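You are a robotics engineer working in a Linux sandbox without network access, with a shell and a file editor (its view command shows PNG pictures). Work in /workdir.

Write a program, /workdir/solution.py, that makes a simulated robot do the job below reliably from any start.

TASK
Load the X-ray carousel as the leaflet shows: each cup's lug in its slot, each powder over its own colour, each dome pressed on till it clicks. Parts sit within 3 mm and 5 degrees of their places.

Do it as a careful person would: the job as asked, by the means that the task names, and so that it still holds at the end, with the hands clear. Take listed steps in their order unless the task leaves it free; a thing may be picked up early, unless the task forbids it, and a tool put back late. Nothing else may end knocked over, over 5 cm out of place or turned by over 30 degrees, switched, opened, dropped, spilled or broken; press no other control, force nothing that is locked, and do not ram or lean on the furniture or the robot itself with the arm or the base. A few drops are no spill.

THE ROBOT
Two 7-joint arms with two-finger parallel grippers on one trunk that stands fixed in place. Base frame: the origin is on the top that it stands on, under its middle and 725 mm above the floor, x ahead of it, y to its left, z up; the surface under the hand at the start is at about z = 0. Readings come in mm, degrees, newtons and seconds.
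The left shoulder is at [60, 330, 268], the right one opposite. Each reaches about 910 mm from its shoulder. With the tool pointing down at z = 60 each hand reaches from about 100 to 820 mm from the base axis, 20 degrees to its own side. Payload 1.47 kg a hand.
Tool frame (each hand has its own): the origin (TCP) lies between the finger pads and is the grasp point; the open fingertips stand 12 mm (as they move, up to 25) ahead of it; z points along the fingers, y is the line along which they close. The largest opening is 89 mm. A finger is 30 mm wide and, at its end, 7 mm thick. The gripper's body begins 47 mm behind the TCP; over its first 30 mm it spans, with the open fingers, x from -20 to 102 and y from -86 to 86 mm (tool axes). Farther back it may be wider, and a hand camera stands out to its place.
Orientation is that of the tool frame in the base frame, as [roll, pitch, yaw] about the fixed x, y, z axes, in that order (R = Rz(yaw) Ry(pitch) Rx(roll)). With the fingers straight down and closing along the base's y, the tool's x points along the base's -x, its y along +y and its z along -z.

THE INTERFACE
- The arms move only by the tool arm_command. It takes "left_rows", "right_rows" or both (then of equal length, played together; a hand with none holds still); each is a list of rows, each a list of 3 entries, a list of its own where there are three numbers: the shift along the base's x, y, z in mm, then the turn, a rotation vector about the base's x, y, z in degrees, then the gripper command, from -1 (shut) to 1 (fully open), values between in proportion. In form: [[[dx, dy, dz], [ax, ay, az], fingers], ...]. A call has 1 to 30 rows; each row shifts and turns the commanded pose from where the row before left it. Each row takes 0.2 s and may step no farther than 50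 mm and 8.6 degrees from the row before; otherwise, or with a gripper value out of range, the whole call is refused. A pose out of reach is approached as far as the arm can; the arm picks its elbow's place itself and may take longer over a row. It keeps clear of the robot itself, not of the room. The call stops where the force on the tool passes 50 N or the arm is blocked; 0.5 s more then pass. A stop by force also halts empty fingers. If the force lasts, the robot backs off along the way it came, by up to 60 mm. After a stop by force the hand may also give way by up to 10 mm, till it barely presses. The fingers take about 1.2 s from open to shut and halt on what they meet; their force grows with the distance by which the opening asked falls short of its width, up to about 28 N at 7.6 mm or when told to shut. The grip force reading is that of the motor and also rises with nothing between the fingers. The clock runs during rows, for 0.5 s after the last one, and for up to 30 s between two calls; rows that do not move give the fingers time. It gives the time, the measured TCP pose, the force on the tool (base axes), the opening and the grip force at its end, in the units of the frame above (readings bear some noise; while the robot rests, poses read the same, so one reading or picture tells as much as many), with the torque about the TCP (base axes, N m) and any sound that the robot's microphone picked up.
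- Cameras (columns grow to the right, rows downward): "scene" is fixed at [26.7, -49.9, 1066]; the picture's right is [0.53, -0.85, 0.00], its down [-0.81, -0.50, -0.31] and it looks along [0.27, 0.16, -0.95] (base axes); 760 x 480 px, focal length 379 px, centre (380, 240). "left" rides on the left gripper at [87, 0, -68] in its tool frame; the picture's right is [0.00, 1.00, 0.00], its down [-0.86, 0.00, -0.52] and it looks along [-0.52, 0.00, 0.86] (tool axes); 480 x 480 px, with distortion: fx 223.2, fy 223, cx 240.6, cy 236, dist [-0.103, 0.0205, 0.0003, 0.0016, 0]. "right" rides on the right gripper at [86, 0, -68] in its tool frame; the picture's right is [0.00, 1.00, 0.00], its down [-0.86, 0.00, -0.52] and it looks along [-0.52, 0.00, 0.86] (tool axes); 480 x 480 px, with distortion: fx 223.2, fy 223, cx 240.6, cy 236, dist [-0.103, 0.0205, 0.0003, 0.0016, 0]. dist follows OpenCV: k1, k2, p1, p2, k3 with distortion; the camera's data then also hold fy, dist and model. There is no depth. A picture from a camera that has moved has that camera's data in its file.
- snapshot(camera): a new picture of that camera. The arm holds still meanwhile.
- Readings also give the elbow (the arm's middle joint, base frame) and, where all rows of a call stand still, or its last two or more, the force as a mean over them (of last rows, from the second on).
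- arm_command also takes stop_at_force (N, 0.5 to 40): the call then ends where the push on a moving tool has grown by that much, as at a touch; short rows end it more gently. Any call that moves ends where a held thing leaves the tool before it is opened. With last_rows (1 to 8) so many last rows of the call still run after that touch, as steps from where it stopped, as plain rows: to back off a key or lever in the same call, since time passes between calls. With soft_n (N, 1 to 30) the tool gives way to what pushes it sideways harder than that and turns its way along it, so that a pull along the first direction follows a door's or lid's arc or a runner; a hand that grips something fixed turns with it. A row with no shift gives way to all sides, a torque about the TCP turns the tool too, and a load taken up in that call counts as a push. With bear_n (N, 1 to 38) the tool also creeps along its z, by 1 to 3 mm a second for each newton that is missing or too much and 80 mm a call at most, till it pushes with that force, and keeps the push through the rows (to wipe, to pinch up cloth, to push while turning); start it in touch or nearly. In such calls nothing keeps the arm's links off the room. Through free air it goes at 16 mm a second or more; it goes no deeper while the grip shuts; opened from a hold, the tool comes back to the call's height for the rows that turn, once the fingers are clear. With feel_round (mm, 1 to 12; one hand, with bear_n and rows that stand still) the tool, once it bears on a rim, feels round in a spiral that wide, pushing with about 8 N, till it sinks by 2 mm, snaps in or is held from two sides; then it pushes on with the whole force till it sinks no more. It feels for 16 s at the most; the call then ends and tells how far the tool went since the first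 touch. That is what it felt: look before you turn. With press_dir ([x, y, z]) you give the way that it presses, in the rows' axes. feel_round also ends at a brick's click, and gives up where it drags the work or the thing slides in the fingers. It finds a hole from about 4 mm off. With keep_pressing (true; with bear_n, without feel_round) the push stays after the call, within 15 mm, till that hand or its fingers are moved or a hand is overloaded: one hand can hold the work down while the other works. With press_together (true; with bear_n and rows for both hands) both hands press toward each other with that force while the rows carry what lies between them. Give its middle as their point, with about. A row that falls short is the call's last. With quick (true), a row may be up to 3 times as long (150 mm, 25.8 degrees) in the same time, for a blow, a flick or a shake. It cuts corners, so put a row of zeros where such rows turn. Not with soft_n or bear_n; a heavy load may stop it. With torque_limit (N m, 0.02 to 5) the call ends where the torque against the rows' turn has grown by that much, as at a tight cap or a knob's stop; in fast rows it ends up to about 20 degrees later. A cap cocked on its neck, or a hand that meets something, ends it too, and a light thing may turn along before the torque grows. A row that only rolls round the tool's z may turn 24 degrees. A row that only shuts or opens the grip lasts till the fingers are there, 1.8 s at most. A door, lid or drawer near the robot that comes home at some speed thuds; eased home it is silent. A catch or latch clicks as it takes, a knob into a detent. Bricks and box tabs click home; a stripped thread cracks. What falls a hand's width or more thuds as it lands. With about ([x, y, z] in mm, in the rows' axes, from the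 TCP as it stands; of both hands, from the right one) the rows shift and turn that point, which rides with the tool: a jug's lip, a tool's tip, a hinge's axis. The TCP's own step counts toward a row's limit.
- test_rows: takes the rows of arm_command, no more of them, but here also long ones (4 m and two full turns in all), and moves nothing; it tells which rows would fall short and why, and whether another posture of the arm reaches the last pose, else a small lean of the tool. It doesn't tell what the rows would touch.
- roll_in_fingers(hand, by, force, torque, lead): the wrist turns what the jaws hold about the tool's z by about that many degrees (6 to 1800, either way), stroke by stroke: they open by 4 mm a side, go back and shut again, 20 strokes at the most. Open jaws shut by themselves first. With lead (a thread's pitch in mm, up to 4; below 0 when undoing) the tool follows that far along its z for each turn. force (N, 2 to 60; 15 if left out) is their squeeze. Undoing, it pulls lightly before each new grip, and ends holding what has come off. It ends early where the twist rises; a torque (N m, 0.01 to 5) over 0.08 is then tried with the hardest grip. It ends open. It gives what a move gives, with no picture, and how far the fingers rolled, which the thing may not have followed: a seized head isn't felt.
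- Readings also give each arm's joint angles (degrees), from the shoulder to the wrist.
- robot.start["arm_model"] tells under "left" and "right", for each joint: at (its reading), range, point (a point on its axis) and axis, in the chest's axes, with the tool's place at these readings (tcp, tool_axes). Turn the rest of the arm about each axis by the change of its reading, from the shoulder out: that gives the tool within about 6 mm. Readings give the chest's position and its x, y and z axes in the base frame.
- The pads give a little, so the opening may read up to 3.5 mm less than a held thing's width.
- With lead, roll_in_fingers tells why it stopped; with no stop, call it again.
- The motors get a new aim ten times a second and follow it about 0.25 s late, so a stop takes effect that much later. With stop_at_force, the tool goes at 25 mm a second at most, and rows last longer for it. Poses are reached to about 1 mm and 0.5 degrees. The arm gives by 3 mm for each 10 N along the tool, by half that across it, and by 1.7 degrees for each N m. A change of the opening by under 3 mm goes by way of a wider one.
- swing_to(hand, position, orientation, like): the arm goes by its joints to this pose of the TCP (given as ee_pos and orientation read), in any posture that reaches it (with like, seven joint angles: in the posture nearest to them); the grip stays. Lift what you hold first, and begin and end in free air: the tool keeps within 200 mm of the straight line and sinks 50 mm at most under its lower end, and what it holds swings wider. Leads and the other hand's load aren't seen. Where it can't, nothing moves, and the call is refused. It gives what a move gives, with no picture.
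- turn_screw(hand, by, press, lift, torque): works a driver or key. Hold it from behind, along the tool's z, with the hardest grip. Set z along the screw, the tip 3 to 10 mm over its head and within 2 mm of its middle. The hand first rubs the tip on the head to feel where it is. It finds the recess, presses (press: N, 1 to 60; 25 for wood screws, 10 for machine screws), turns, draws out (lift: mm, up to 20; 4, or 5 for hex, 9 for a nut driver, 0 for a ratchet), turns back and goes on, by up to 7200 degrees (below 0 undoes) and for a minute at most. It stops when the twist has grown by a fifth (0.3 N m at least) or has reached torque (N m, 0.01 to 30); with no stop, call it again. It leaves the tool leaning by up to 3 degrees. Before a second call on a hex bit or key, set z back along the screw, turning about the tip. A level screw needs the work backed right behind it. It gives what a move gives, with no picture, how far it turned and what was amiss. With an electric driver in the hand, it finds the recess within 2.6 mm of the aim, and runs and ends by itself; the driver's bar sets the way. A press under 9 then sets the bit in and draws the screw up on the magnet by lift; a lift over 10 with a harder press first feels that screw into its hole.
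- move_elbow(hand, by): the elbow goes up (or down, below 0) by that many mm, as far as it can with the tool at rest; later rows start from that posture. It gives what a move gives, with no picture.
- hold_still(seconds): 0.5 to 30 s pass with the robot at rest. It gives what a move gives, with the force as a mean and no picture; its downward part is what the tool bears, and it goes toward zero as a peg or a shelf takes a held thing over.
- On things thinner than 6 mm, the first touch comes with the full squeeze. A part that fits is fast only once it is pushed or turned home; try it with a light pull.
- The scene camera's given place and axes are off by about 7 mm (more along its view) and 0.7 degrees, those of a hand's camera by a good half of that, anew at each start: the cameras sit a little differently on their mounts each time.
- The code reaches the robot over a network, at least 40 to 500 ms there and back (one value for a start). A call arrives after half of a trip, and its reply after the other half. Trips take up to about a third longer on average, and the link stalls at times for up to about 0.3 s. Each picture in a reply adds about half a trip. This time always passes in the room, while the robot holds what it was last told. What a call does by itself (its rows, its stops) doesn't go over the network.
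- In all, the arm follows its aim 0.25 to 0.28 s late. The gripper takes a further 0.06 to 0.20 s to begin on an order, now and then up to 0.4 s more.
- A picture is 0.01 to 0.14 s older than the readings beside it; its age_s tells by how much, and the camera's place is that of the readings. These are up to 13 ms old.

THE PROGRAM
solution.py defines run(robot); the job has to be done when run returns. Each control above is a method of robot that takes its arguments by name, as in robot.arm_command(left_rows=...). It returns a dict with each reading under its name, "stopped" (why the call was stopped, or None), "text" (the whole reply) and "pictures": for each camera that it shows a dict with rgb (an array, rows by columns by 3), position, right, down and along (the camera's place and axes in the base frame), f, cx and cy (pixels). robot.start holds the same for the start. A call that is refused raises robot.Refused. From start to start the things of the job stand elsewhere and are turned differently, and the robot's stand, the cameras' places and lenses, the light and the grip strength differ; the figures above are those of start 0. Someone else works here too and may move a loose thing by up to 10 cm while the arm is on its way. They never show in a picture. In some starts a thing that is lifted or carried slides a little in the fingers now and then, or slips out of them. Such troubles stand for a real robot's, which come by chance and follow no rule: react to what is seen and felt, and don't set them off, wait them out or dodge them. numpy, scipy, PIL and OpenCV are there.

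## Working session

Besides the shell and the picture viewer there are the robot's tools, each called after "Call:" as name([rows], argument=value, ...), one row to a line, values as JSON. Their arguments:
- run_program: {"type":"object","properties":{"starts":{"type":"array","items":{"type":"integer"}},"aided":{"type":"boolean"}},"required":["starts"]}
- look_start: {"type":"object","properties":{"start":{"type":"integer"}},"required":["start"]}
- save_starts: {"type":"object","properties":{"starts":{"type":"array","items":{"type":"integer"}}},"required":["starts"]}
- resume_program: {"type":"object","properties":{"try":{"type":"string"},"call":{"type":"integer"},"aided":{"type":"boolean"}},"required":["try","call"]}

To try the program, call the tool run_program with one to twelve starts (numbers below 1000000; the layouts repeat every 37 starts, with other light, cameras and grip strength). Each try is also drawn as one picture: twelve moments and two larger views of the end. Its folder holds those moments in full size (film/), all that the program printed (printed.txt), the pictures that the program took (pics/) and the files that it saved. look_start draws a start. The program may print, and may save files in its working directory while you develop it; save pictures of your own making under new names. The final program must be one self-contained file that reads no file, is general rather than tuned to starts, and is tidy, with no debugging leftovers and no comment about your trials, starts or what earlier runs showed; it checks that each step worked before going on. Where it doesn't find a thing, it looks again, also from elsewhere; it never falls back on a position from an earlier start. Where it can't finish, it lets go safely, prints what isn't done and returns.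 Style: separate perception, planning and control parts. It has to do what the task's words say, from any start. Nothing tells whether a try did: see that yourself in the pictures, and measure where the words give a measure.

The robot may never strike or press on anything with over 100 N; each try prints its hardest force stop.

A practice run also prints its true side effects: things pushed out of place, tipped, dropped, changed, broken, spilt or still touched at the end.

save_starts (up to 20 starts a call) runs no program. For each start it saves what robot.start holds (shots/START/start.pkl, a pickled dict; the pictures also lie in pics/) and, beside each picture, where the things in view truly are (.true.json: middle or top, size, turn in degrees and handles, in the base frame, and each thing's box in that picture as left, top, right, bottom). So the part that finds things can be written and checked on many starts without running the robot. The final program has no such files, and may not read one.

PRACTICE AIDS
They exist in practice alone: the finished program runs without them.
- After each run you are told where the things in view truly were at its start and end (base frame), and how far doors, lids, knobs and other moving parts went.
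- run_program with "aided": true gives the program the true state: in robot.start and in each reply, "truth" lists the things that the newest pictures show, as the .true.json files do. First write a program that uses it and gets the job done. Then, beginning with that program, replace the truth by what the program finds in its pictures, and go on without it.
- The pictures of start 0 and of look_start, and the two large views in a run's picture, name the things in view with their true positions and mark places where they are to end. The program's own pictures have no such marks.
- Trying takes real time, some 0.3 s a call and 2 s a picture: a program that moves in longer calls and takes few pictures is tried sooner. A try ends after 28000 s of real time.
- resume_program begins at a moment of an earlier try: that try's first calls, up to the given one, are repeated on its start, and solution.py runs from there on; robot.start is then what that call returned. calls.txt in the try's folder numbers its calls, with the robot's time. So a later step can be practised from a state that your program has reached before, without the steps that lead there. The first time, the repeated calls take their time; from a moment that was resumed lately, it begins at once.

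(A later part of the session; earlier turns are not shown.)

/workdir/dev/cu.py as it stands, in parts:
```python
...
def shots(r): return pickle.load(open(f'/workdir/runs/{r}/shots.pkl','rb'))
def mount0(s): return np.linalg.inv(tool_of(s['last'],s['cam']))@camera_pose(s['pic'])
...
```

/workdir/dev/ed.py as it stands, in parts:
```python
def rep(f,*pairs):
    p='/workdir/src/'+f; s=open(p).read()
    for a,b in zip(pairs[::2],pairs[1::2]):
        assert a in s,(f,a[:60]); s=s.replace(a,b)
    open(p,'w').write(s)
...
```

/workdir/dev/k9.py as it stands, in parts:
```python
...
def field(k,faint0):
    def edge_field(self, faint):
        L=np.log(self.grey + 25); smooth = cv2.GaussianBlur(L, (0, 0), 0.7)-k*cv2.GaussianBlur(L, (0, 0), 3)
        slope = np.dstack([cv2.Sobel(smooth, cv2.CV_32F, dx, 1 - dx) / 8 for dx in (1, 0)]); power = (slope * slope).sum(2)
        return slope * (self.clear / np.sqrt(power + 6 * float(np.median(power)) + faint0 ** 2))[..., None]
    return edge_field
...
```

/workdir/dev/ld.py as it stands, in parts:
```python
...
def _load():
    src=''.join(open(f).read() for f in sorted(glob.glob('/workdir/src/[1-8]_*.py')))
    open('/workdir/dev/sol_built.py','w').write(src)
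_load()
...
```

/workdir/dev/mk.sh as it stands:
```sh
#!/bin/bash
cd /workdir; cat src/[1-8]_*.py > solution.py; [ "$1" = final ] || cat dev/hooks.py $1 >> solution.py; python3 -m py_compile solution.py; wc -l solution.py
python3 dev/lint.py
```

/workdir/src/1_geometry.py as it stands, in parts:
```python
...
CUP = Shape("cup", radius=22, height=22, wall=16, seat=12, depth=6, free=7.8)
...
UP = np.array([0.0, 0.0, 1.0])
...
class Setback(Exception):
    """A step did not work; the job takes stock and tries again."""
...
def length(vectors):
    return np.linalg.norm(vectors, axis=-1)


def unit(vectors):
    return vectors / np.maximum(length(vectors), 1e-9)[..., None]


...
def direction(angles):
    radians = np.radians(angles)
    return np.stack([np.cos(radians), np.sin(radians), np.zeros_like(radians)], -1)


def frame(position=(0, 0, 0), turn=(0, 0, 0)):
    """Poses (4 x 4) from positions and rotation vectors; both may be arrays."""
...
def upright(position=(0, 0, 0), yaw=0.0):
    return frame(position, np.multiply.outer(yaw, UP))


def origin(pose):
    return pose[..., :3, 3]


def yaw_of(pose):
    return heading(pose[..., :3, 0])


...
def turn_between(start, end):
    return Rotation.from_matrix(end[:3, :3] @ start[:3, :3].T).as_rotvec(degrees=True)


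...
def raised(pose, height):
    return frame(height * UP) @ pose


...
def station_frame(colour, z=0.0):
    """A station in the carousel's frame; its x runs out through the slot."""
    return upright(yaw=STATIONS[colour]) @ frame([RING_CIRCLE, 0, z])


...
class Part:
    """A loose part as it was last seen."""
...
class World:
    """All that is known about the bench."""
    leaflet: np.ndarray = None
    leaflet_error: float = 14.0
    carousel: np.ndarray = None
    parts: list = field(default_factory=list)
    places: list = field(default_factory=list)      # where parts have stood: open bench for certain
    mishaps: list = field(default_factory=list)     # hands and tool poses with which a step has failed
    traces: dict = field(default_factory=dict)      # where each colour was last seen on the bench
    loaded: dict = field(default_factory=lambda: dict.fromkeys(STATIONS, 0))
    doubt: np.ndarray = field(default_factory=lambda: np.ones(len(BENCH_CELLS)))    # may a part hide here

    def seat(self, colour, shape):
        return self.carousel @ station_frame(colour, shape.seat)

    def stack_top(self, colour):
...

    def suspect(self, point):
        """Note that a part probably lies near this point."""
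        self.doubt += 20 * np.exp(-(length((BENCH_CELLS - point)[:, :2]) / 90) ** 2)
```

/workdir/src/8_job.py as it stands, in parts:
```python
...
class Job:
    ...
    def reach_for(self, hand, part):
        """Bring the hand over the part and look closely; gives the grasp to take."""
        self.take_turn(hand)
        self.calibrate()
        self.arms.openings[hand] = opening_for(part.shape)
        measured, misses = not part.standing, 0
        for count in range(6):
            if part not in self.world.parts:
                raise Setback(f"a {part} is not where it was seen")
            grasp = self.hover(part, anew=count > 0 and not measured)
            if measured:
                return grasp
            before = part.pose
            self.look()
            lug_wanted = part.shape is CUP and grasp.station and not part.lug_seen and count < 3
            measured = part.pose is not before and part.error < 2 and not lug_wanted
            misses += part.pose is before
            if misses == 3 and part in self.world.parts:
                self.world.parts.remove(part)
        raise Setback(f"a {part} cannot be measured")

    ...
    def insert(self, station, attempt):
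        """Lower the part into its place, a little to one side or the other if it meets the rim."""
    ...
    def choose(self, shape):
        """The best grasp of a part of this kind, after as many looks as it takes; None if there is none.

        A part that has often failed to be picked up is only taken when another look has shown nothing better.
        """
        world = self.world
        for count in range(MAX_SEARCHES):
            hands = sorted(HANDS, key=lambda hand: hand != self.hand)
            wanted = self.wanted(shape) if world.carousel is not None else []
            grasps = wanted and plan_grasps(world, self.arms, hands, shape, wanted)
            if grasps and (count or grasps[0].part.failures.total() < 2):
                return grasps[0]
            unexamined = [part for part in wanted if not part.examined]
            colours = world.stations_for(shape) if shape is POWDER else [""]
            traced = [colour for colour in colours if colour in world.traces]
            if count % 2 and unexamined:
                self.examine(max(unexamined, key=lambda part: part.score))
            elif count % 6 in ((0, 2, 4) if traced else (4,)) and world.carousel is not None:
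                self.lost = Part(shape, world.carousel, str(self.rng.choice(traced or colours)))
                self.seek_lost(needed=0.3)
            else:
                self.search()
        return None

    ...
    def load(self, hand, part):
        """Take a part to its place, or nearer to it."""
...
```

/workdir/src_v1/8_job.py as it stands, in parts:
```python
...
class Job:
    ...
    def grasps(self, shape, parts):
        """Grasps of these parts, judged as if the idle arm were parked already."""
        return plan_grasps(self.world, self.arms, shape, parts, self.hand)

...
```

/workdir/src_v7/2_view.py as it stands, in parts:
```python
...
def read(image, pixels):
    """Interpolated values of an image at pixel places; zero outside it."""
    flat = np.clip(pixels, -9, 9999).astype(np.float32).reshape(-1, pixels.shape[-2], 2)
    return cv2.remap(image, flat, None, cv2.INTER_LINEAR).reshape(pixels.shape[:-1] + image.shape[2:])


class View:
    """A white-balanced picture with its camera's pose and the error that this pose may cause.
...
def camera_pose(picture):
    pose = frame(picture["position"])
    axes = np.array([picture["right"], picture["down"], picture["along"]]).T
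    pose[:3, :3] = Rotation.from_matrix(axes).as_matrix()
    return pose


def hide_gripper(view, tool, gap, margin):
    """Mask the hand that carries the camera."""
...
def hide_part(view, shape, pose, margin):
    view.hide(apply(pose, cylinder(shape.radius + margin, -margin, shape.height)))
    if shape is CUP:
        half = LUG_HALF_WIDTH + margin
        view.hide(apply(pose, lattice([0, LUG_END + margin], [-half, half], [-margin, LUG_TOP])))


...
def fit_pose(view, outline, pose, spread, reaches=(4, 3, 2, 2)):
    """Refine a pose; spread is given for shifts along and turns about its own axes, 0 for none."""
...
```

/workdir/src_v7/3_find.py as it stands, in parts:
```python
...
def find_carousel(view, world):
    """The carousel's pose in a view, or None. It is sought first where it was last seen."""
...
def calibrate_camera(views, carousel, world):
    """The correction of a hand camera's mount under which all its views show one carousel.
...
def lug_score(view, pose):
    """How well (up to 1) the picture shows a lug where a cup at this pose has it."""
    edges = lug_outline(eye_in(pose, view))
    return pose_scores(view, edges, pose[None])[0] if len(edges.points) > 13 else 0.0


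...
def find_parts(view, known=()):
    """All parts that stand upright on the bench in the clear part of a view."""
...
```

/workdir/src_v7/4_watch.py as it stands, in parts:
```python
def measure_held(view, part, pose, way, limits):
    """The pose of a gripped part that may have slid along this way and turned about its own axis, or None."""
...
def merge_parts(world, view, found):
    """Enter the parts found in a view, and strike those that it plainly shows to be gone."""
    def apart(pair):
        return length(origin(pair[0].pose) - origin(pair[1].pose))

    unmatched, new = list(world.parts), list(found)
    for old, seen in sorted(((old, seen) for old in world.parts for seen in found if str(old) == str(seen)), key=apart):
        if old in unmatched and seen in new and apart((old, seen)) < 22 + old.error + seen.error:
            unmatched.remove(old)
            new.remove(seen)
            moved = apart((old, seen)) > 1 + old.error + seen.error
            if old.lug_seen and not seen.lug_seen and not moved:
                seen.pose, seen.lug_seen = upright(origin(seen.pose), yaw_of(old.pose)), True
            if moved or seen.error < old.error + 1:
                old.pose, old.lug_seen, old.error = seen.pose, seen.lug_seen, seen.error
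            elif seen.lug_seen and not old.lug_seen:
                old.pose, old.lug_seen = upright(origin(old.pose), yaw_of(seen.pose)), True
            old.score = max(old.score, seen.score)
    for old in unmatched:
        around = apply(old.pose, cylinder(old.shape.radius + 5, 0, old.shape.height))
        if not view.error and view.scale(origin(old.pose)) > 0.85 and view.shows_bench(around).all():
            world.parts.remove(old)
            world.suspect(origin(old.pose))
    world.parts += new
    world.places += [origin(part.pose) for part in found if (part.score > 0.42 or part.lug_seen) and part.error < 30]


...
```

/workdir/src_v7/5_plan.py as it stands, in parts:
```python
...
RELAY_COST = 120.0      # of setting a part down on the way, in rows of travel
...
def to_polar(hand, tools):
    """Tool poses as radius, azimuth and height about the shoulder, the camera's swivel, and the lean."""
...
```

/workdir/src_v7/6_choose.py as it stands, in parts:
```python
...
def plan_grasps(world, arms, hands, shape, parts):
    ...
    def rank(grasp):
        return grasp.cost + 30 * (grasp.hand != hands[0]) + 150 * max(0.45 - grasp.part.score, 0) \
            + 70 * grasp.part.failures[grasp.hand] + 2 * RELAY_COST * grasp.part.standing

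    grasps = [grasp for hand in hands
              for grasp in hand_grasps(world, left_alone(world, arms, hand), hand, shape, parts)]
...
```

```bash
cd /workdir; cat > dev/x.py <<'EOF'
import sys; sys.path.insert(0,'/workdir/dev')
from ed import *
rep('1_geometry.py',
'''    mishaps: list =''','''    blanks: list = field(default_factory=list)      # where a part was expected, but a close look showed none
    mishaps: list =''',
'''    def suspect(self, point):''','''    def strike(self, part):
        """Forget a part that is not where it was seen."""
        self.parts.remove(part)
        self.blanks.append(origin(part.pose))
        self.suspect(origin(part.pose))

    def refutations(self, part):
        """How often a close look has shown nothing just where this part seems, from afar, to stand."""
        return sum(length(origin(part.pose) - place) < 10 < part.error for place in self.blanks)

    def suspect(self, point):''')
rep('4_watch.py',
'''            world.parts.remove(old)
            world.suspect(origin(old.pose))
''','''            world.strike(old)
''')
rep('6_choose.py',
'''            + 70 * grasp.part.failures[grasp.hand] + 2 * RELAY_COST * grasp.part.standing

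''','''            + 70 * (grasp.part.failures[grasp.hand] + 5 * refuted[grasp.part]) + 2 * RELAY_COST * grasp.part.standing

    refuted = {part: world.refutations(part) for part in parts}
''')
rep('8_job.py',
'''                self.world.parts.remove(part)
        raise Setback(f"a {part} cannot''','''                self.world.strike(part)
        raise Setback(f"a {part} cannot''',
'''        A part that has often failed to be picked up is only taken when another look has shown nothing better.
''','''        The more often a part has been sought in vain, the more looks for a better one come before the next attempt.
''',
'''            if grasps and (count or grasps[0].part.failures.total() < 2):
''','''            if grasps and count + 1 >= grasps[0].part.failures.total() + 6 * world.refutations(grasps[0].part):
''',
'''if not part.examined]''','''if not (part.examined or world.refutations(part))]''')
EOF
python3 dev/x.py; dev/mk.sh; grep -n "snapshot" runs/038_start375/calls.txt | head -30 | tr '\n' ';'; ls runs/038_start375/pics | head -8
```

```text
2263 solution.py
long lines: []
6:6 20.3 s snapshot;9:9 27.2 s snapshot;12:12 33.4 s snapshot;15:15 39.4 s snapshot;21:21 49.0 s snapshot;25:25 55.2 s snapshot;29:29 63.2 s snapshot;32:32 71.4 s snapshot;38:38 80.9 s snapshot;42:42 86.5 s snapshot;60:60 137.8 s snapshot;78:78 189.7 s snapshot;97:97 250.0 s snapshot;104:104 262.6 s snapshot;107:107 266.7 s snapshot;110:110 273.4 s snapshot;113:113 279.8 s snapshot;116:116 283.4 s snapshot;119:119 290.6 s snapshot;122:122 297.3 s snapshot;125:125 307.0 s snapshot;131:131 316.9 s snapshot;135:135 321.6 s snapshot;139:139 329.7 s snapshot;143:143 340.1 s snapshot;149:149 349.6 s snapshot;153:153 357.1 s snapshot;158:158 370.0 s snapshot;161:161 377.4 s snapshot;163:163 380.5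 s snapshot;000_left.json
000_left.png
000_right.json
000_right.png
000_scene.json
000_scene.png
009_left.json
009_left.png
```

```bash
cd /workdir; ls runs/038_start375/pics/*.png | sed -n 9,18p | xargs -n1 basename | tr '\n' ' '; python3 - <<'EOF'
import cv2, glob, numpy as np
f=sorted(glob.glob('/workdir/runs/038_start375/pics/*.png'))[10:16]
im=[cv2.imread(x) for x in f]
cv2.imwrite('/workdir/m.png', np.vstack([np.hstack(im[:3]),np.hstack(im[3:])]))
EOF
```

```text
033_left.png 038_left.png 043_left.png 050_left.png 055_left.png 079_left.png 102_left.png 126_left.png 134_left.png 137_left.png 
```

View /workdir/m.png

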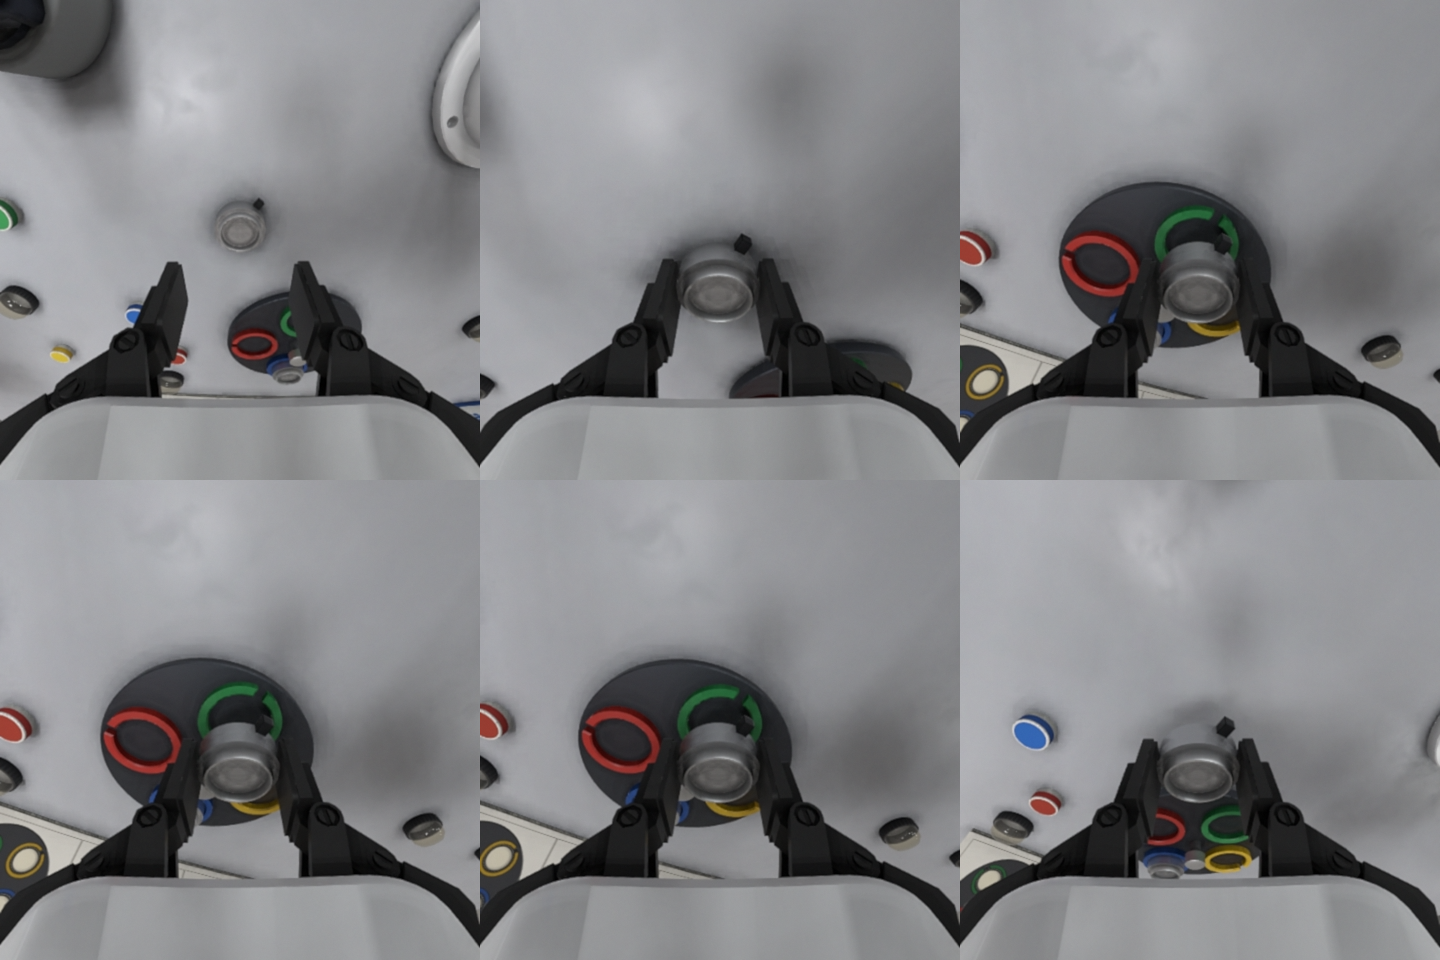

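```bash
cd /workdir/dev; cat cu.py | head -40; cat ../runs/038_start375/pics/055_left.json | head -c 700; echo; grep -E "calibrate ->" ../runs/039_start375/log.txt | head -2; ls ../runs/038_start375/pics/*.png | sed -n 1,26p | xargs -n1 basename | tr '\n' ' '
```

```text
from ld import *
def shots(r): return pickle.load(open(f'/workdir/runs/{r}/shots.pkl','rb'))
def mount0(s): return np.linalg.inv(tool_of(s['last'],s['cam']))@camera_pose(s['pic'])
def mkview(s,M,margin=2):
    T=tool_of(s['last'],s['cam']); v=View(s['pic'],T@M); hide_gripper(v,T,s['last'][s['cam']+'_finger_gap'],margin); v.tool=T; return v
def truths(s):
    out=[]
    for t in s['read'].get('truth') or []:
        t=dict(t); n=t['name']; t['kind']='cup' if 'cup' in n else 'dome' if 'dome' in n else 'carousel' if 'carou' in n else n.split()[0]
        a=np.radians(t['yaw']); t['xy']=np.array(t['centre'][:2])-(4*np.array([np.cos(a),np.sin(a)]) if t['kind']=='cup' else 0); out.append(t)
    return out
def calib(S,idx):
    M=mount0(S[idx[0]]); vs=[mkview(S[i],M,6) for i in idx]; w=World(); c=find_carousel(vs[0],w); r=calibrate_camera(vs,c,w); return M@r[0],r[1],r[0]
{"position": [210.5, 158.1, 144.9], "right": [-0.4016, 0.9158, -0.0016], "down": [0.7833, 0.3444, 0.5176], "along": [0.4746, 0.2066, -0.8556], "f": 223.2, "cx": 240.6, "cy": 236.0, "fy": 223.0, "dist": [-0.103, 0.0205, 0.0003, 0.0016, 0], "model": "radial", "age_s": 0.032}
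  calibrate -> [ 85.1   0.4 -69. ] [404.7 262.2   0. ] yaw -93.8 tilt 0.0
  calibrate -> [ 85.1   0.4 -69. ] [404.2 263.2   0. ] yaw -93.5 tilt 0.0
000_left.png 000_right.png 000_scene.png 009_left.png 013_left.png 017_left.png 021_left.png 028_left.png 033_left.png 038_left.png 043_left.png 050_left.png 055_left.png 079_left.png 102_left.png 126_left.png 134_left.png 137_left.png 140_left.png 144_left.png 147_left.png 151_left.png 154_left.png 158_left.png 164_left.png 168_left.png 
```

```bash
cd /workdir/dev; cat > u1.py <<'EOF'
from cu import *
import json
S=shots('039_start375'); s0=[s for s in S if s['cam']=='left']; M0=mount0(s0[0]); Mc=[s for s in s0 if s['cal']][0]['mount']
def pic(n):
    p=json.load(open(f'../runs/038_start375/pics/{n:03d}_left.json')); p['rgb']=cv2.imread(f'../runs/038_start375/pics/{n:03d}_left.png')[...,::-1].copy(); return p
def view(n,M,gap,margin=2):
    p=pic(n); T=camera_pose(p)@np.linalg.inv(M0); v=View(p,T@M); hide_gripper(v,T,gap,margin); v.tool=T; return v
w=World(); vs=[view(n,M0,89,6) for n in (9,13,17)]; c=find_carousel(vs[0],w); r=calibrate_camera(vs,c,w); M=M0@r[0]; w.carousel=r[1]
print('mount',origin(M).round(2),origin(Mc).round(2),turn_between(M,Mc).round(2),origin(r[1]),yaw_of(r[1]))
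w.loaded['blue']=1
v=view(38,M,58); p=[p for p in find_parts(v) if p.shape is CUP]; p=min(p,key=lambda p:p.error); print(origin(p.pose),yaw_of(p.pose),p.lug_seen, 'true', np.array([169,124,0])-4*direction(139))
v=view(43,M,44); g=np.linalg.inv(v.tool)@p.pose; print('before',origin(g).round(2),yaw_of(g)); g[1,3]=0
P=measure_held(v,p,v.tool@g,unit(v.tool[:3,0]*[1,1,0]),(-12,12)); g=np.linalg.inv(v.tool)@P; print('pick',origin(g).round(2),yaw_of(g), 'world', yaw_of(P))
for n in (50,55,79,102,126):
    v=view(n,M,44); P=measure_held(v,p,v.tool@g,UP,(-9,9))
    if P is None: print(n,None); continue
    rise=(origin(P)-origin(v.tool@g))[2]
    g=np.linalg.inv(v.tool)@(P if abs(rise)>1.5 else raised(P,-rise)); hide_part(v,CUP,v.tool@g,2); c=find_carousel(v,w)
    print(n,'rise %.2f'%rise,origin(g).round(2),'%.1f'%yaw_of(g), 'cup',origin(P).round(1),'%.1f'%yaw_of(P), *( ['seat',origin(c@station_frame('green')).round(1),'%.1f'%yaw_of(c@station_frame('green'))] if c is not None else []))
    if c is not None: w.carousel=c
EOF
python3 u1.py
```

```text
mount [ 85.28  -0.4  -69.24] [ 85.09   0.36 -69.  ] [ 0.02 -0.07 -0.17] [345.2  186.57   0.  ] -96.83942145902881
[389.83 182.12   0.  ] 172.41533239015052 False true [172.02 121.38   0.  ]
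before [-225.93   68.69  110.99] 5.448575674985582Traceback (most recent call last):
  File "/workdir/dev/u1.py", line 13, in <module>
    P=measure_held(v,p,v.tool@g,unit(v.tool[:3,0]*[1,1,0]),(-12,12)); g=np.linalg.inv(v.tool)@P; print('pick',origin(g).round(2),yaw_of(g), 'world', yaw_of(P))
                                                                        ~~~~~~~~~~~~~~~~~~~~~^~
ValueError: matmul: Input operand 1 does not have enough dimensions (has 0, gufunc core with signature (n?,k),(k,m?)->(n?,m?) requires 1)
```

```bash
cd /workdir/dev; sed -i 's/view(43,M,44)/view(50,M,44)/; s/view(38,M,58)/view(43,M,58)/; s/(50,55,79/(55,79/' u1.py; python3 u1.py; sed -n 42,62p ../runs/038_start375/calls.txt | tr '\n' ';'
```

```text
mount [ 85.28  -0.4  -69.24] [ 85.09   0.36 -69.  ] [ 0.02 -0.07 -0.17] [345.2  186.57   0.  ] -96.83942145902881
[171.59 121.71   0.  ] 138.78873555985146 True true [172.02 121.38   0.  ]
before [-0.41 -1.61 29.18] 30.017461254133387
pick [ 0.65 -0.   29.18] 26.856313848725325 world 141.94987901774275
55 rise 0.26 [ 0.65 -0.   29.18] 26.9 cup [289.2 193.6  47.3] 176.9 seat [292.1 192.8   0. ] 173.2
79 rise -0.34 [ 0.65 -0.   29.18] 27.8 cup [292.4 193.5  47.7] 175.9 seat [292.5 193.8   0. ] 172.7
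102 rise -0.05 [ 0.65 -0.   29.18] 29.1 cup [291.7 194.4  47.1] 175.9 seat [293.2 195.    0. ] 172.1
126 rise 3.29 [ 0.64 -0.   25.89] 29.6 cup [199.2 100.8  51.9] -176.5 seat [290.2 196.1   0. ] 170.5
42 86.5 s snapshot;43 89.9 s arm_command;44 95.9 s arm_command;45 97.4 s arm_command;46 99.2 s arm_command;47 105.2 s arm_command;48 106.6 s arm_command;49 109.2 s arm_command;50 115.1 s arm_command;51 116.5 s arm_command;52 118.4 s arm_command;53 124.3 s arm_command;54 125.7 s arm_command;55 128.1 s arm_command;56 134.2 s arm_command;57 135.8 s arm_command;58 136.2 s test_rows;59 137.5 s arm_command;60 137.8 s snapshot;61 141.6 s arm_command;62 147.6 s arm_command;
```

```bash
cd /workdir/dev; cat > u2.py <<'EOF'
exec(open('u1.py').read().split("w=World()")[0])
for ns in ((9,13,17),(13,17,21),(9,13,21)):
  for k in range(2):
    w=World(); vs=[view(n,M0,89,6) for n in ns]; c=find_carousel(vs[k],w)
    if c is None: print(ns,k,None); continue
    r=calibrate_camera(vs,c,w)
    if r is None: print(ns,k,'no'); continue
    M=M0@r[0]; print(ns,k,'mount',origin(M).round(2),turn_between(M,Mc).round(2),origin(r[1]).round(1),'%.1f'%yaw_of(r[1]),[to_polar('left',v.tool).round(0).tolist() for v in vs])
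print(origin(Mc),origin(M0))
# lateral offset of the held cup in the picture
for name,M in (('aided',Mc),):
  for n in (28,33,50,55,79,102):
    v=view(n,M,44); g=frame([0,0,29.2],[180,0,0])
    best=None
    for spin in range(-60,61,10):
        P=v.tool@g@upright(yaw=spin); sc=lug_score(v,P)
        P=measure_held(v,Part(CUP,P),P,unit(v.tool[:3,0]*[1,1,0]),(-6,6))
        if P is not None and (best is None or lug_score(v,P)>best[0]): best=lug_score(v,P),P
    if best is None: continue
    P,fit=fit_pose(v,partial(cup_outline,lifted=True),best[1],(2,2,0,0,0,4),(3,2,2)); g=np.linalg.inv(v.tool)@P
    print(name,n,origin(g).round(2),'%.1f'%yaw_of(g),'%.2f'%fit.share, 'tool yaw %.1f'%yaw_of(v.tool))
EOF
python3 u2.py
```

```text
(9, 13, 17) 0 mount [ 85.28  -0.4  -69.24] [ 0.02 -0.07 -0.17] [345.2 186.6   0. ] -96.8 [[306.0, -23.0, 131.0, 115.0, -0.0], [347.0, -28.0, 91.0, 0.0, 0.0], [305.0, -33.0, 110.0, -115.0, 0.0]]
(9, 13, 17) 1 mount [ 85.27  -0.4  -69.25] [ 0.02 -0.07 -0.16] [345.2 186.6   0. ] -96.8 [[306.0, -23.0, 131.0, 115.0, -0.0], [347.0, -28.0, 91.0, 0.0, 0.0], [305.0, -33.0, 110.0, -115.0, 0.0]]
(13, 17, 21) 0 mount [ 85.22  -0.56 -69.23] [ 0.04 -0.06 -0.18] [345.3 186.6   0. ] -96.9 [[347.0, -28.0, 91.0, 0.0, 0.0], [305.0, -33.0, 110.0, -115.0, 0.0], [255.0, 8.0, 112.0, -63.0, -0.0]]
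(13, 17, 21) 1 mount [ 85.22  -0.53 -69.23] [ 0.04 -0.06 -0.18] [345.3 186.6   0. ] -96.9 [[347.0, -28.0, 91.0, 0.0, 0.0], [305.0, -33.0, 110.0, -115.0, 0.0], [255.0, 8.0, 112.0, -63.0, -0.0]]
(9, 13, 21) 0 mount [ 85.26  -0.37 -69.26] [ 0.05 -0.06 -0.16] [345.2 186.4   0. ] -96.9 [[306.0, -23.0, 131.0, 115.0, -0.0], [347.0, -28.0, 91.0, 0.0, 0.0], [255.0, 8.0, 112.0, -63.0, -0.0]]
(9, 13, 21) 1 mount [ 85.28  -0.37 -69.26] [ 0.05 -0.05 -0.16] [345.2 186.4   0. ] -96.9 [[306.0, -23.0, 131.0, 115.0, -0.0], [347.0, -28.0, 91.0, 0.0, 0.0], [255.0, 8.0, 112.0, -63.0, -0.0]]
[ 85.09   0.36 -69.  ] [ 86.92  -1.08 -68.8 ]
aided 28 [ 1.97 -0.27 29.19] 0.4 0.67 tool yaw -45.0
aided 33 [ 1.76 -0.32 29.19] 0.5 0.65 tool yaw -6.0
aided 50 [ 0.11 -0.14 29.2 ] 29.9 0.73 tool yaw 168.8
aided 55 [ 0.01 -0.12 29.2 ] 29.9 0.90 tool yaw -156.3
aided 79 [-0.26 -0.29 29.2 ] 31.8 0.81 tool yaw -156.2
aided 102 [-0.31 -0.24 29.2 ] 32.8 0.88 tool yaw -155.1
```

```bash
cd /workdir; cat > solution.py <<'EOF'
def run(robot):
    s = robot.start
    print(s['left_ee_pos'], s['left_orientation'], s['left_force'], s['left_finger_gap'], s['left_joint angles'], s.get('stopped'))
    r = robot.snapshot(camera='left')
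    print([(t['name'], t['centre'], t['yaw'], t['tilt']) for t in r['truth'] if 'cup' in t['name'] or 'carou' in t['name']])
EOF
```

```text
(no output)
```

Call:
resume_program(try="038_start375", call=43, aided=true)

```text
start 375: the program ran to its end; ended at 90 s after 1 calls; force stops 0; side effects: xrd cup2 is still touched; picture: runs/040_start375/film.png
truly, at the start (base frame, mm): sample carousel middle [346.0, 186.0, 19.0], turned -142.0 degrees; sample cup middle [320.0, 367.0, 11.0], turned -45.0 degrees; blue powder sample middle [286.0, -3.0, 7.0], turned -134.0 degrees; sample cup middle [188.0, 665.0, 11.0], turned 32.0 degrees; red powder sample middle [375.0, 24.0, 7.0], turned -1.0 degrees; sample cup middle [169.0, 124.0, 11.0], turned 139.0 degrees; green powder sample middle [148.0, -104.0, 7.0], turned 45.0 degrees; sample cup middle [109.0, 474.0, 11.0], turned -4.0 degrees; yellow powder sample middle [379.0, -157.0, 7.0], turned 5.0 degrees; sample dome middle [352.0, 463.0, 12.0], turned -3.0 degrees; sample dome middle [363.0, 638.0, 12.0], turned 70.0 degrees; sample dome middle [455.0, -4.0, 12.0], turned -32.0 degrees; sample dome middle [266.0, -160.0, 12.0], turned 173.0 degrees; leaflet middle [628.0, 144.0, 133.0], turned -96.0 degrees; box of nitrile gloves middle [700.0, 680.0, 33.0], turned -86.0 degrees
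truly, at the end (base frame, mm): sample carousel middle [346.0, 186.0, 19.0], turned -142.0 degrees; sample cup middle [402.0, 179.0, 23.0], turned -6.0 degrees; blue powder sample middle [286.0, -3.0, 7.0], turned -134.0 degrees; sample cup middle [188.0, 665.0, 11.0], turned 32.0 degrees; red powder sample middle [375.0, 24.0, 7.0], turned -1.0 degrees; sample cup middle [291.0, 192.0, 29.0], turned 174.0 degrees; green powder sample middle [148.0, -104.0, 7.0], turned 45.0 degrees; sample cup middle [109.0, 474.0, 11.0], turned -4.0 degrees; yellow powder sample middle [379.0, -157.0, 7.0], turned 5.0 degrees; sample dome middle [352.0, 463.0, 12.0], turned -3.0 degrees; sample dome middle [363.0, 638.0, 12.0], turned 70.0 degrees; sample dome middle [455.0, -4.0, 12.0], turned -32.0 degrees; sample dome middle [266.0, -160.0, 12.0], turned 173.0 degrees; leaflet middle [628.0, 144.0, 133.0], turned -96.0 degrees
[294.7, 191.7, 46.7] [-179.9, 0.0, -156.3] [-0.5, 0.0, -0.1] 43.7 [36.3, -15.5, -6.9, 168.6, -4.0, 26.8, -123.1] stopped in row 12 (left hand): the force on the tool changed by as much as was asked; the commanded pose now lies on the row's line, as far along as the tool got
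[('sample carousel', [346.0, 186.0, 19.0], -142.0, 0), ('sample cup', [402.0, 179.0, 23.0], -6.0, 0), ('sample cup', [188.0, 665.0, 11.0], 32.0, 0), ('sample cup', [291.0, 192.0, 29.0], 174.0, 0), ('sample cup', [109.0, 474.0, 11.0], -4.0, 0)]
```

Call:
resume_program(try="038_start375", call=50, aided=true)

```text
start 375: the program ran to its end; ended at 116 s after 1 calls; force stops 0; side effects: xrd carousel is still touched; xrd cup2 is still touched; picture: runs/041_start375/film.png
truly, at the start (base frame, mm): sample carousel middle [346.0, 186.0, 19.0], turned -142.0 degrees; sample cup middle [320.0, 367.0, 11.0], turned -45.0 degrees; blue powder sample middle [286.0, -3.0, 7.0], turned -134.0 degrees; sample cup middle [188.0, 665.0, 11.0], turned 32.0 degrees; red powder sample middle [375.0, 24.0, 7.0], turned -1.0 degrees; sample cup middle [169.0, 124.0, 11.0], turned 139.0 degrees; green powder sample middle [148.0, -104.0, 7.0], turned 45.0 degrees; sample cup middle [109.0, 474.0, 11.0], turned -4.0 degrees; yellow powder sample middle [379.0, -157.0, 7.0], turned 5.0 degrees; sample dome middle [352.0, 463.0, 12.0], turned -3.0 degrees; sample dome middle [363.0, 638.0, 12.0], turned 70.0 degrees; sample dome middle [455.0, -4.0, 12.0], turned -32.0 degrees; sample dome middle [266.0, -160.0, 12.0], turned 173.0 degrees; leaflet middle [628.0, 144.0, 133.0], turned -96.0 degrees; box of nitrile gloves middle [700.0, 680.0, 33.0], turned -86.0 degrees
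truly, at the end (base frame, mm): sample carousel middle [346.0, 186.0, 19.0], turned -142.0 degrees; sample cup middle [402.0, 179.0, 23.0], turned -6.0 degrees; blue powder sample middle [286.0, -3.0, 7.0], turned -134.0 degrees; sample cup middle [188.0, 665.0, 11.0], turned 32.0 degrees; red powder sample middle [375.0, 24.0, 7.0], turned -1.0 degrees; sample cup middle [290.0, 193.0, 25.0], turned 173.0 degrees; green powder sample middle [148.0, -104.0, 7.0], turned 45.0 degrees; sample cup middle [109.0, 474.0, 11.0], turned -4.0 degrees; yellow powder sample middle [379.0, -157.0, 7.0], turned 5.0 degrees; sample dome middle [352.0, 463.0, 12.0], turned -3.0 degrees; sample dome middle [363.0, 638.0, 12.0], turned 70.0 degrees; sample dome middle [455.0, -4.0, 12.0], turned -32.0 degrees; sample dome middle [266.0, -160.0, 12.0], turned 173.0 degrees; leaflet middle [628.0, 144.0, 133.0], turned -96.0 degrees
[293.4, 192.4, 42.6] [180.0, 0.0, -156.3] [0.2, -0.4, 0.1] 43.6 [36.4, -14.7, -7.1, 168.9, -4.1, 25.7, -123.0] None
[('sample carousel', [346.0, 186.0, 19.0], -142.0, 0), ('sample cup', [402.0, 179.0, 23.0], -6.0, 0), ('sample cup', [188.0, 665.0, 11.0], 32.0, 0), ('sample cup', [290.0, 193.0, 25.0], 173.0, 3), ('sample cup', [109.0, 474.0, 11.0], -4.0, 0)]
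```

```bash
cd /workdir; dev/mk.sh
```

```text
2263 solution.py
long lines: []
```

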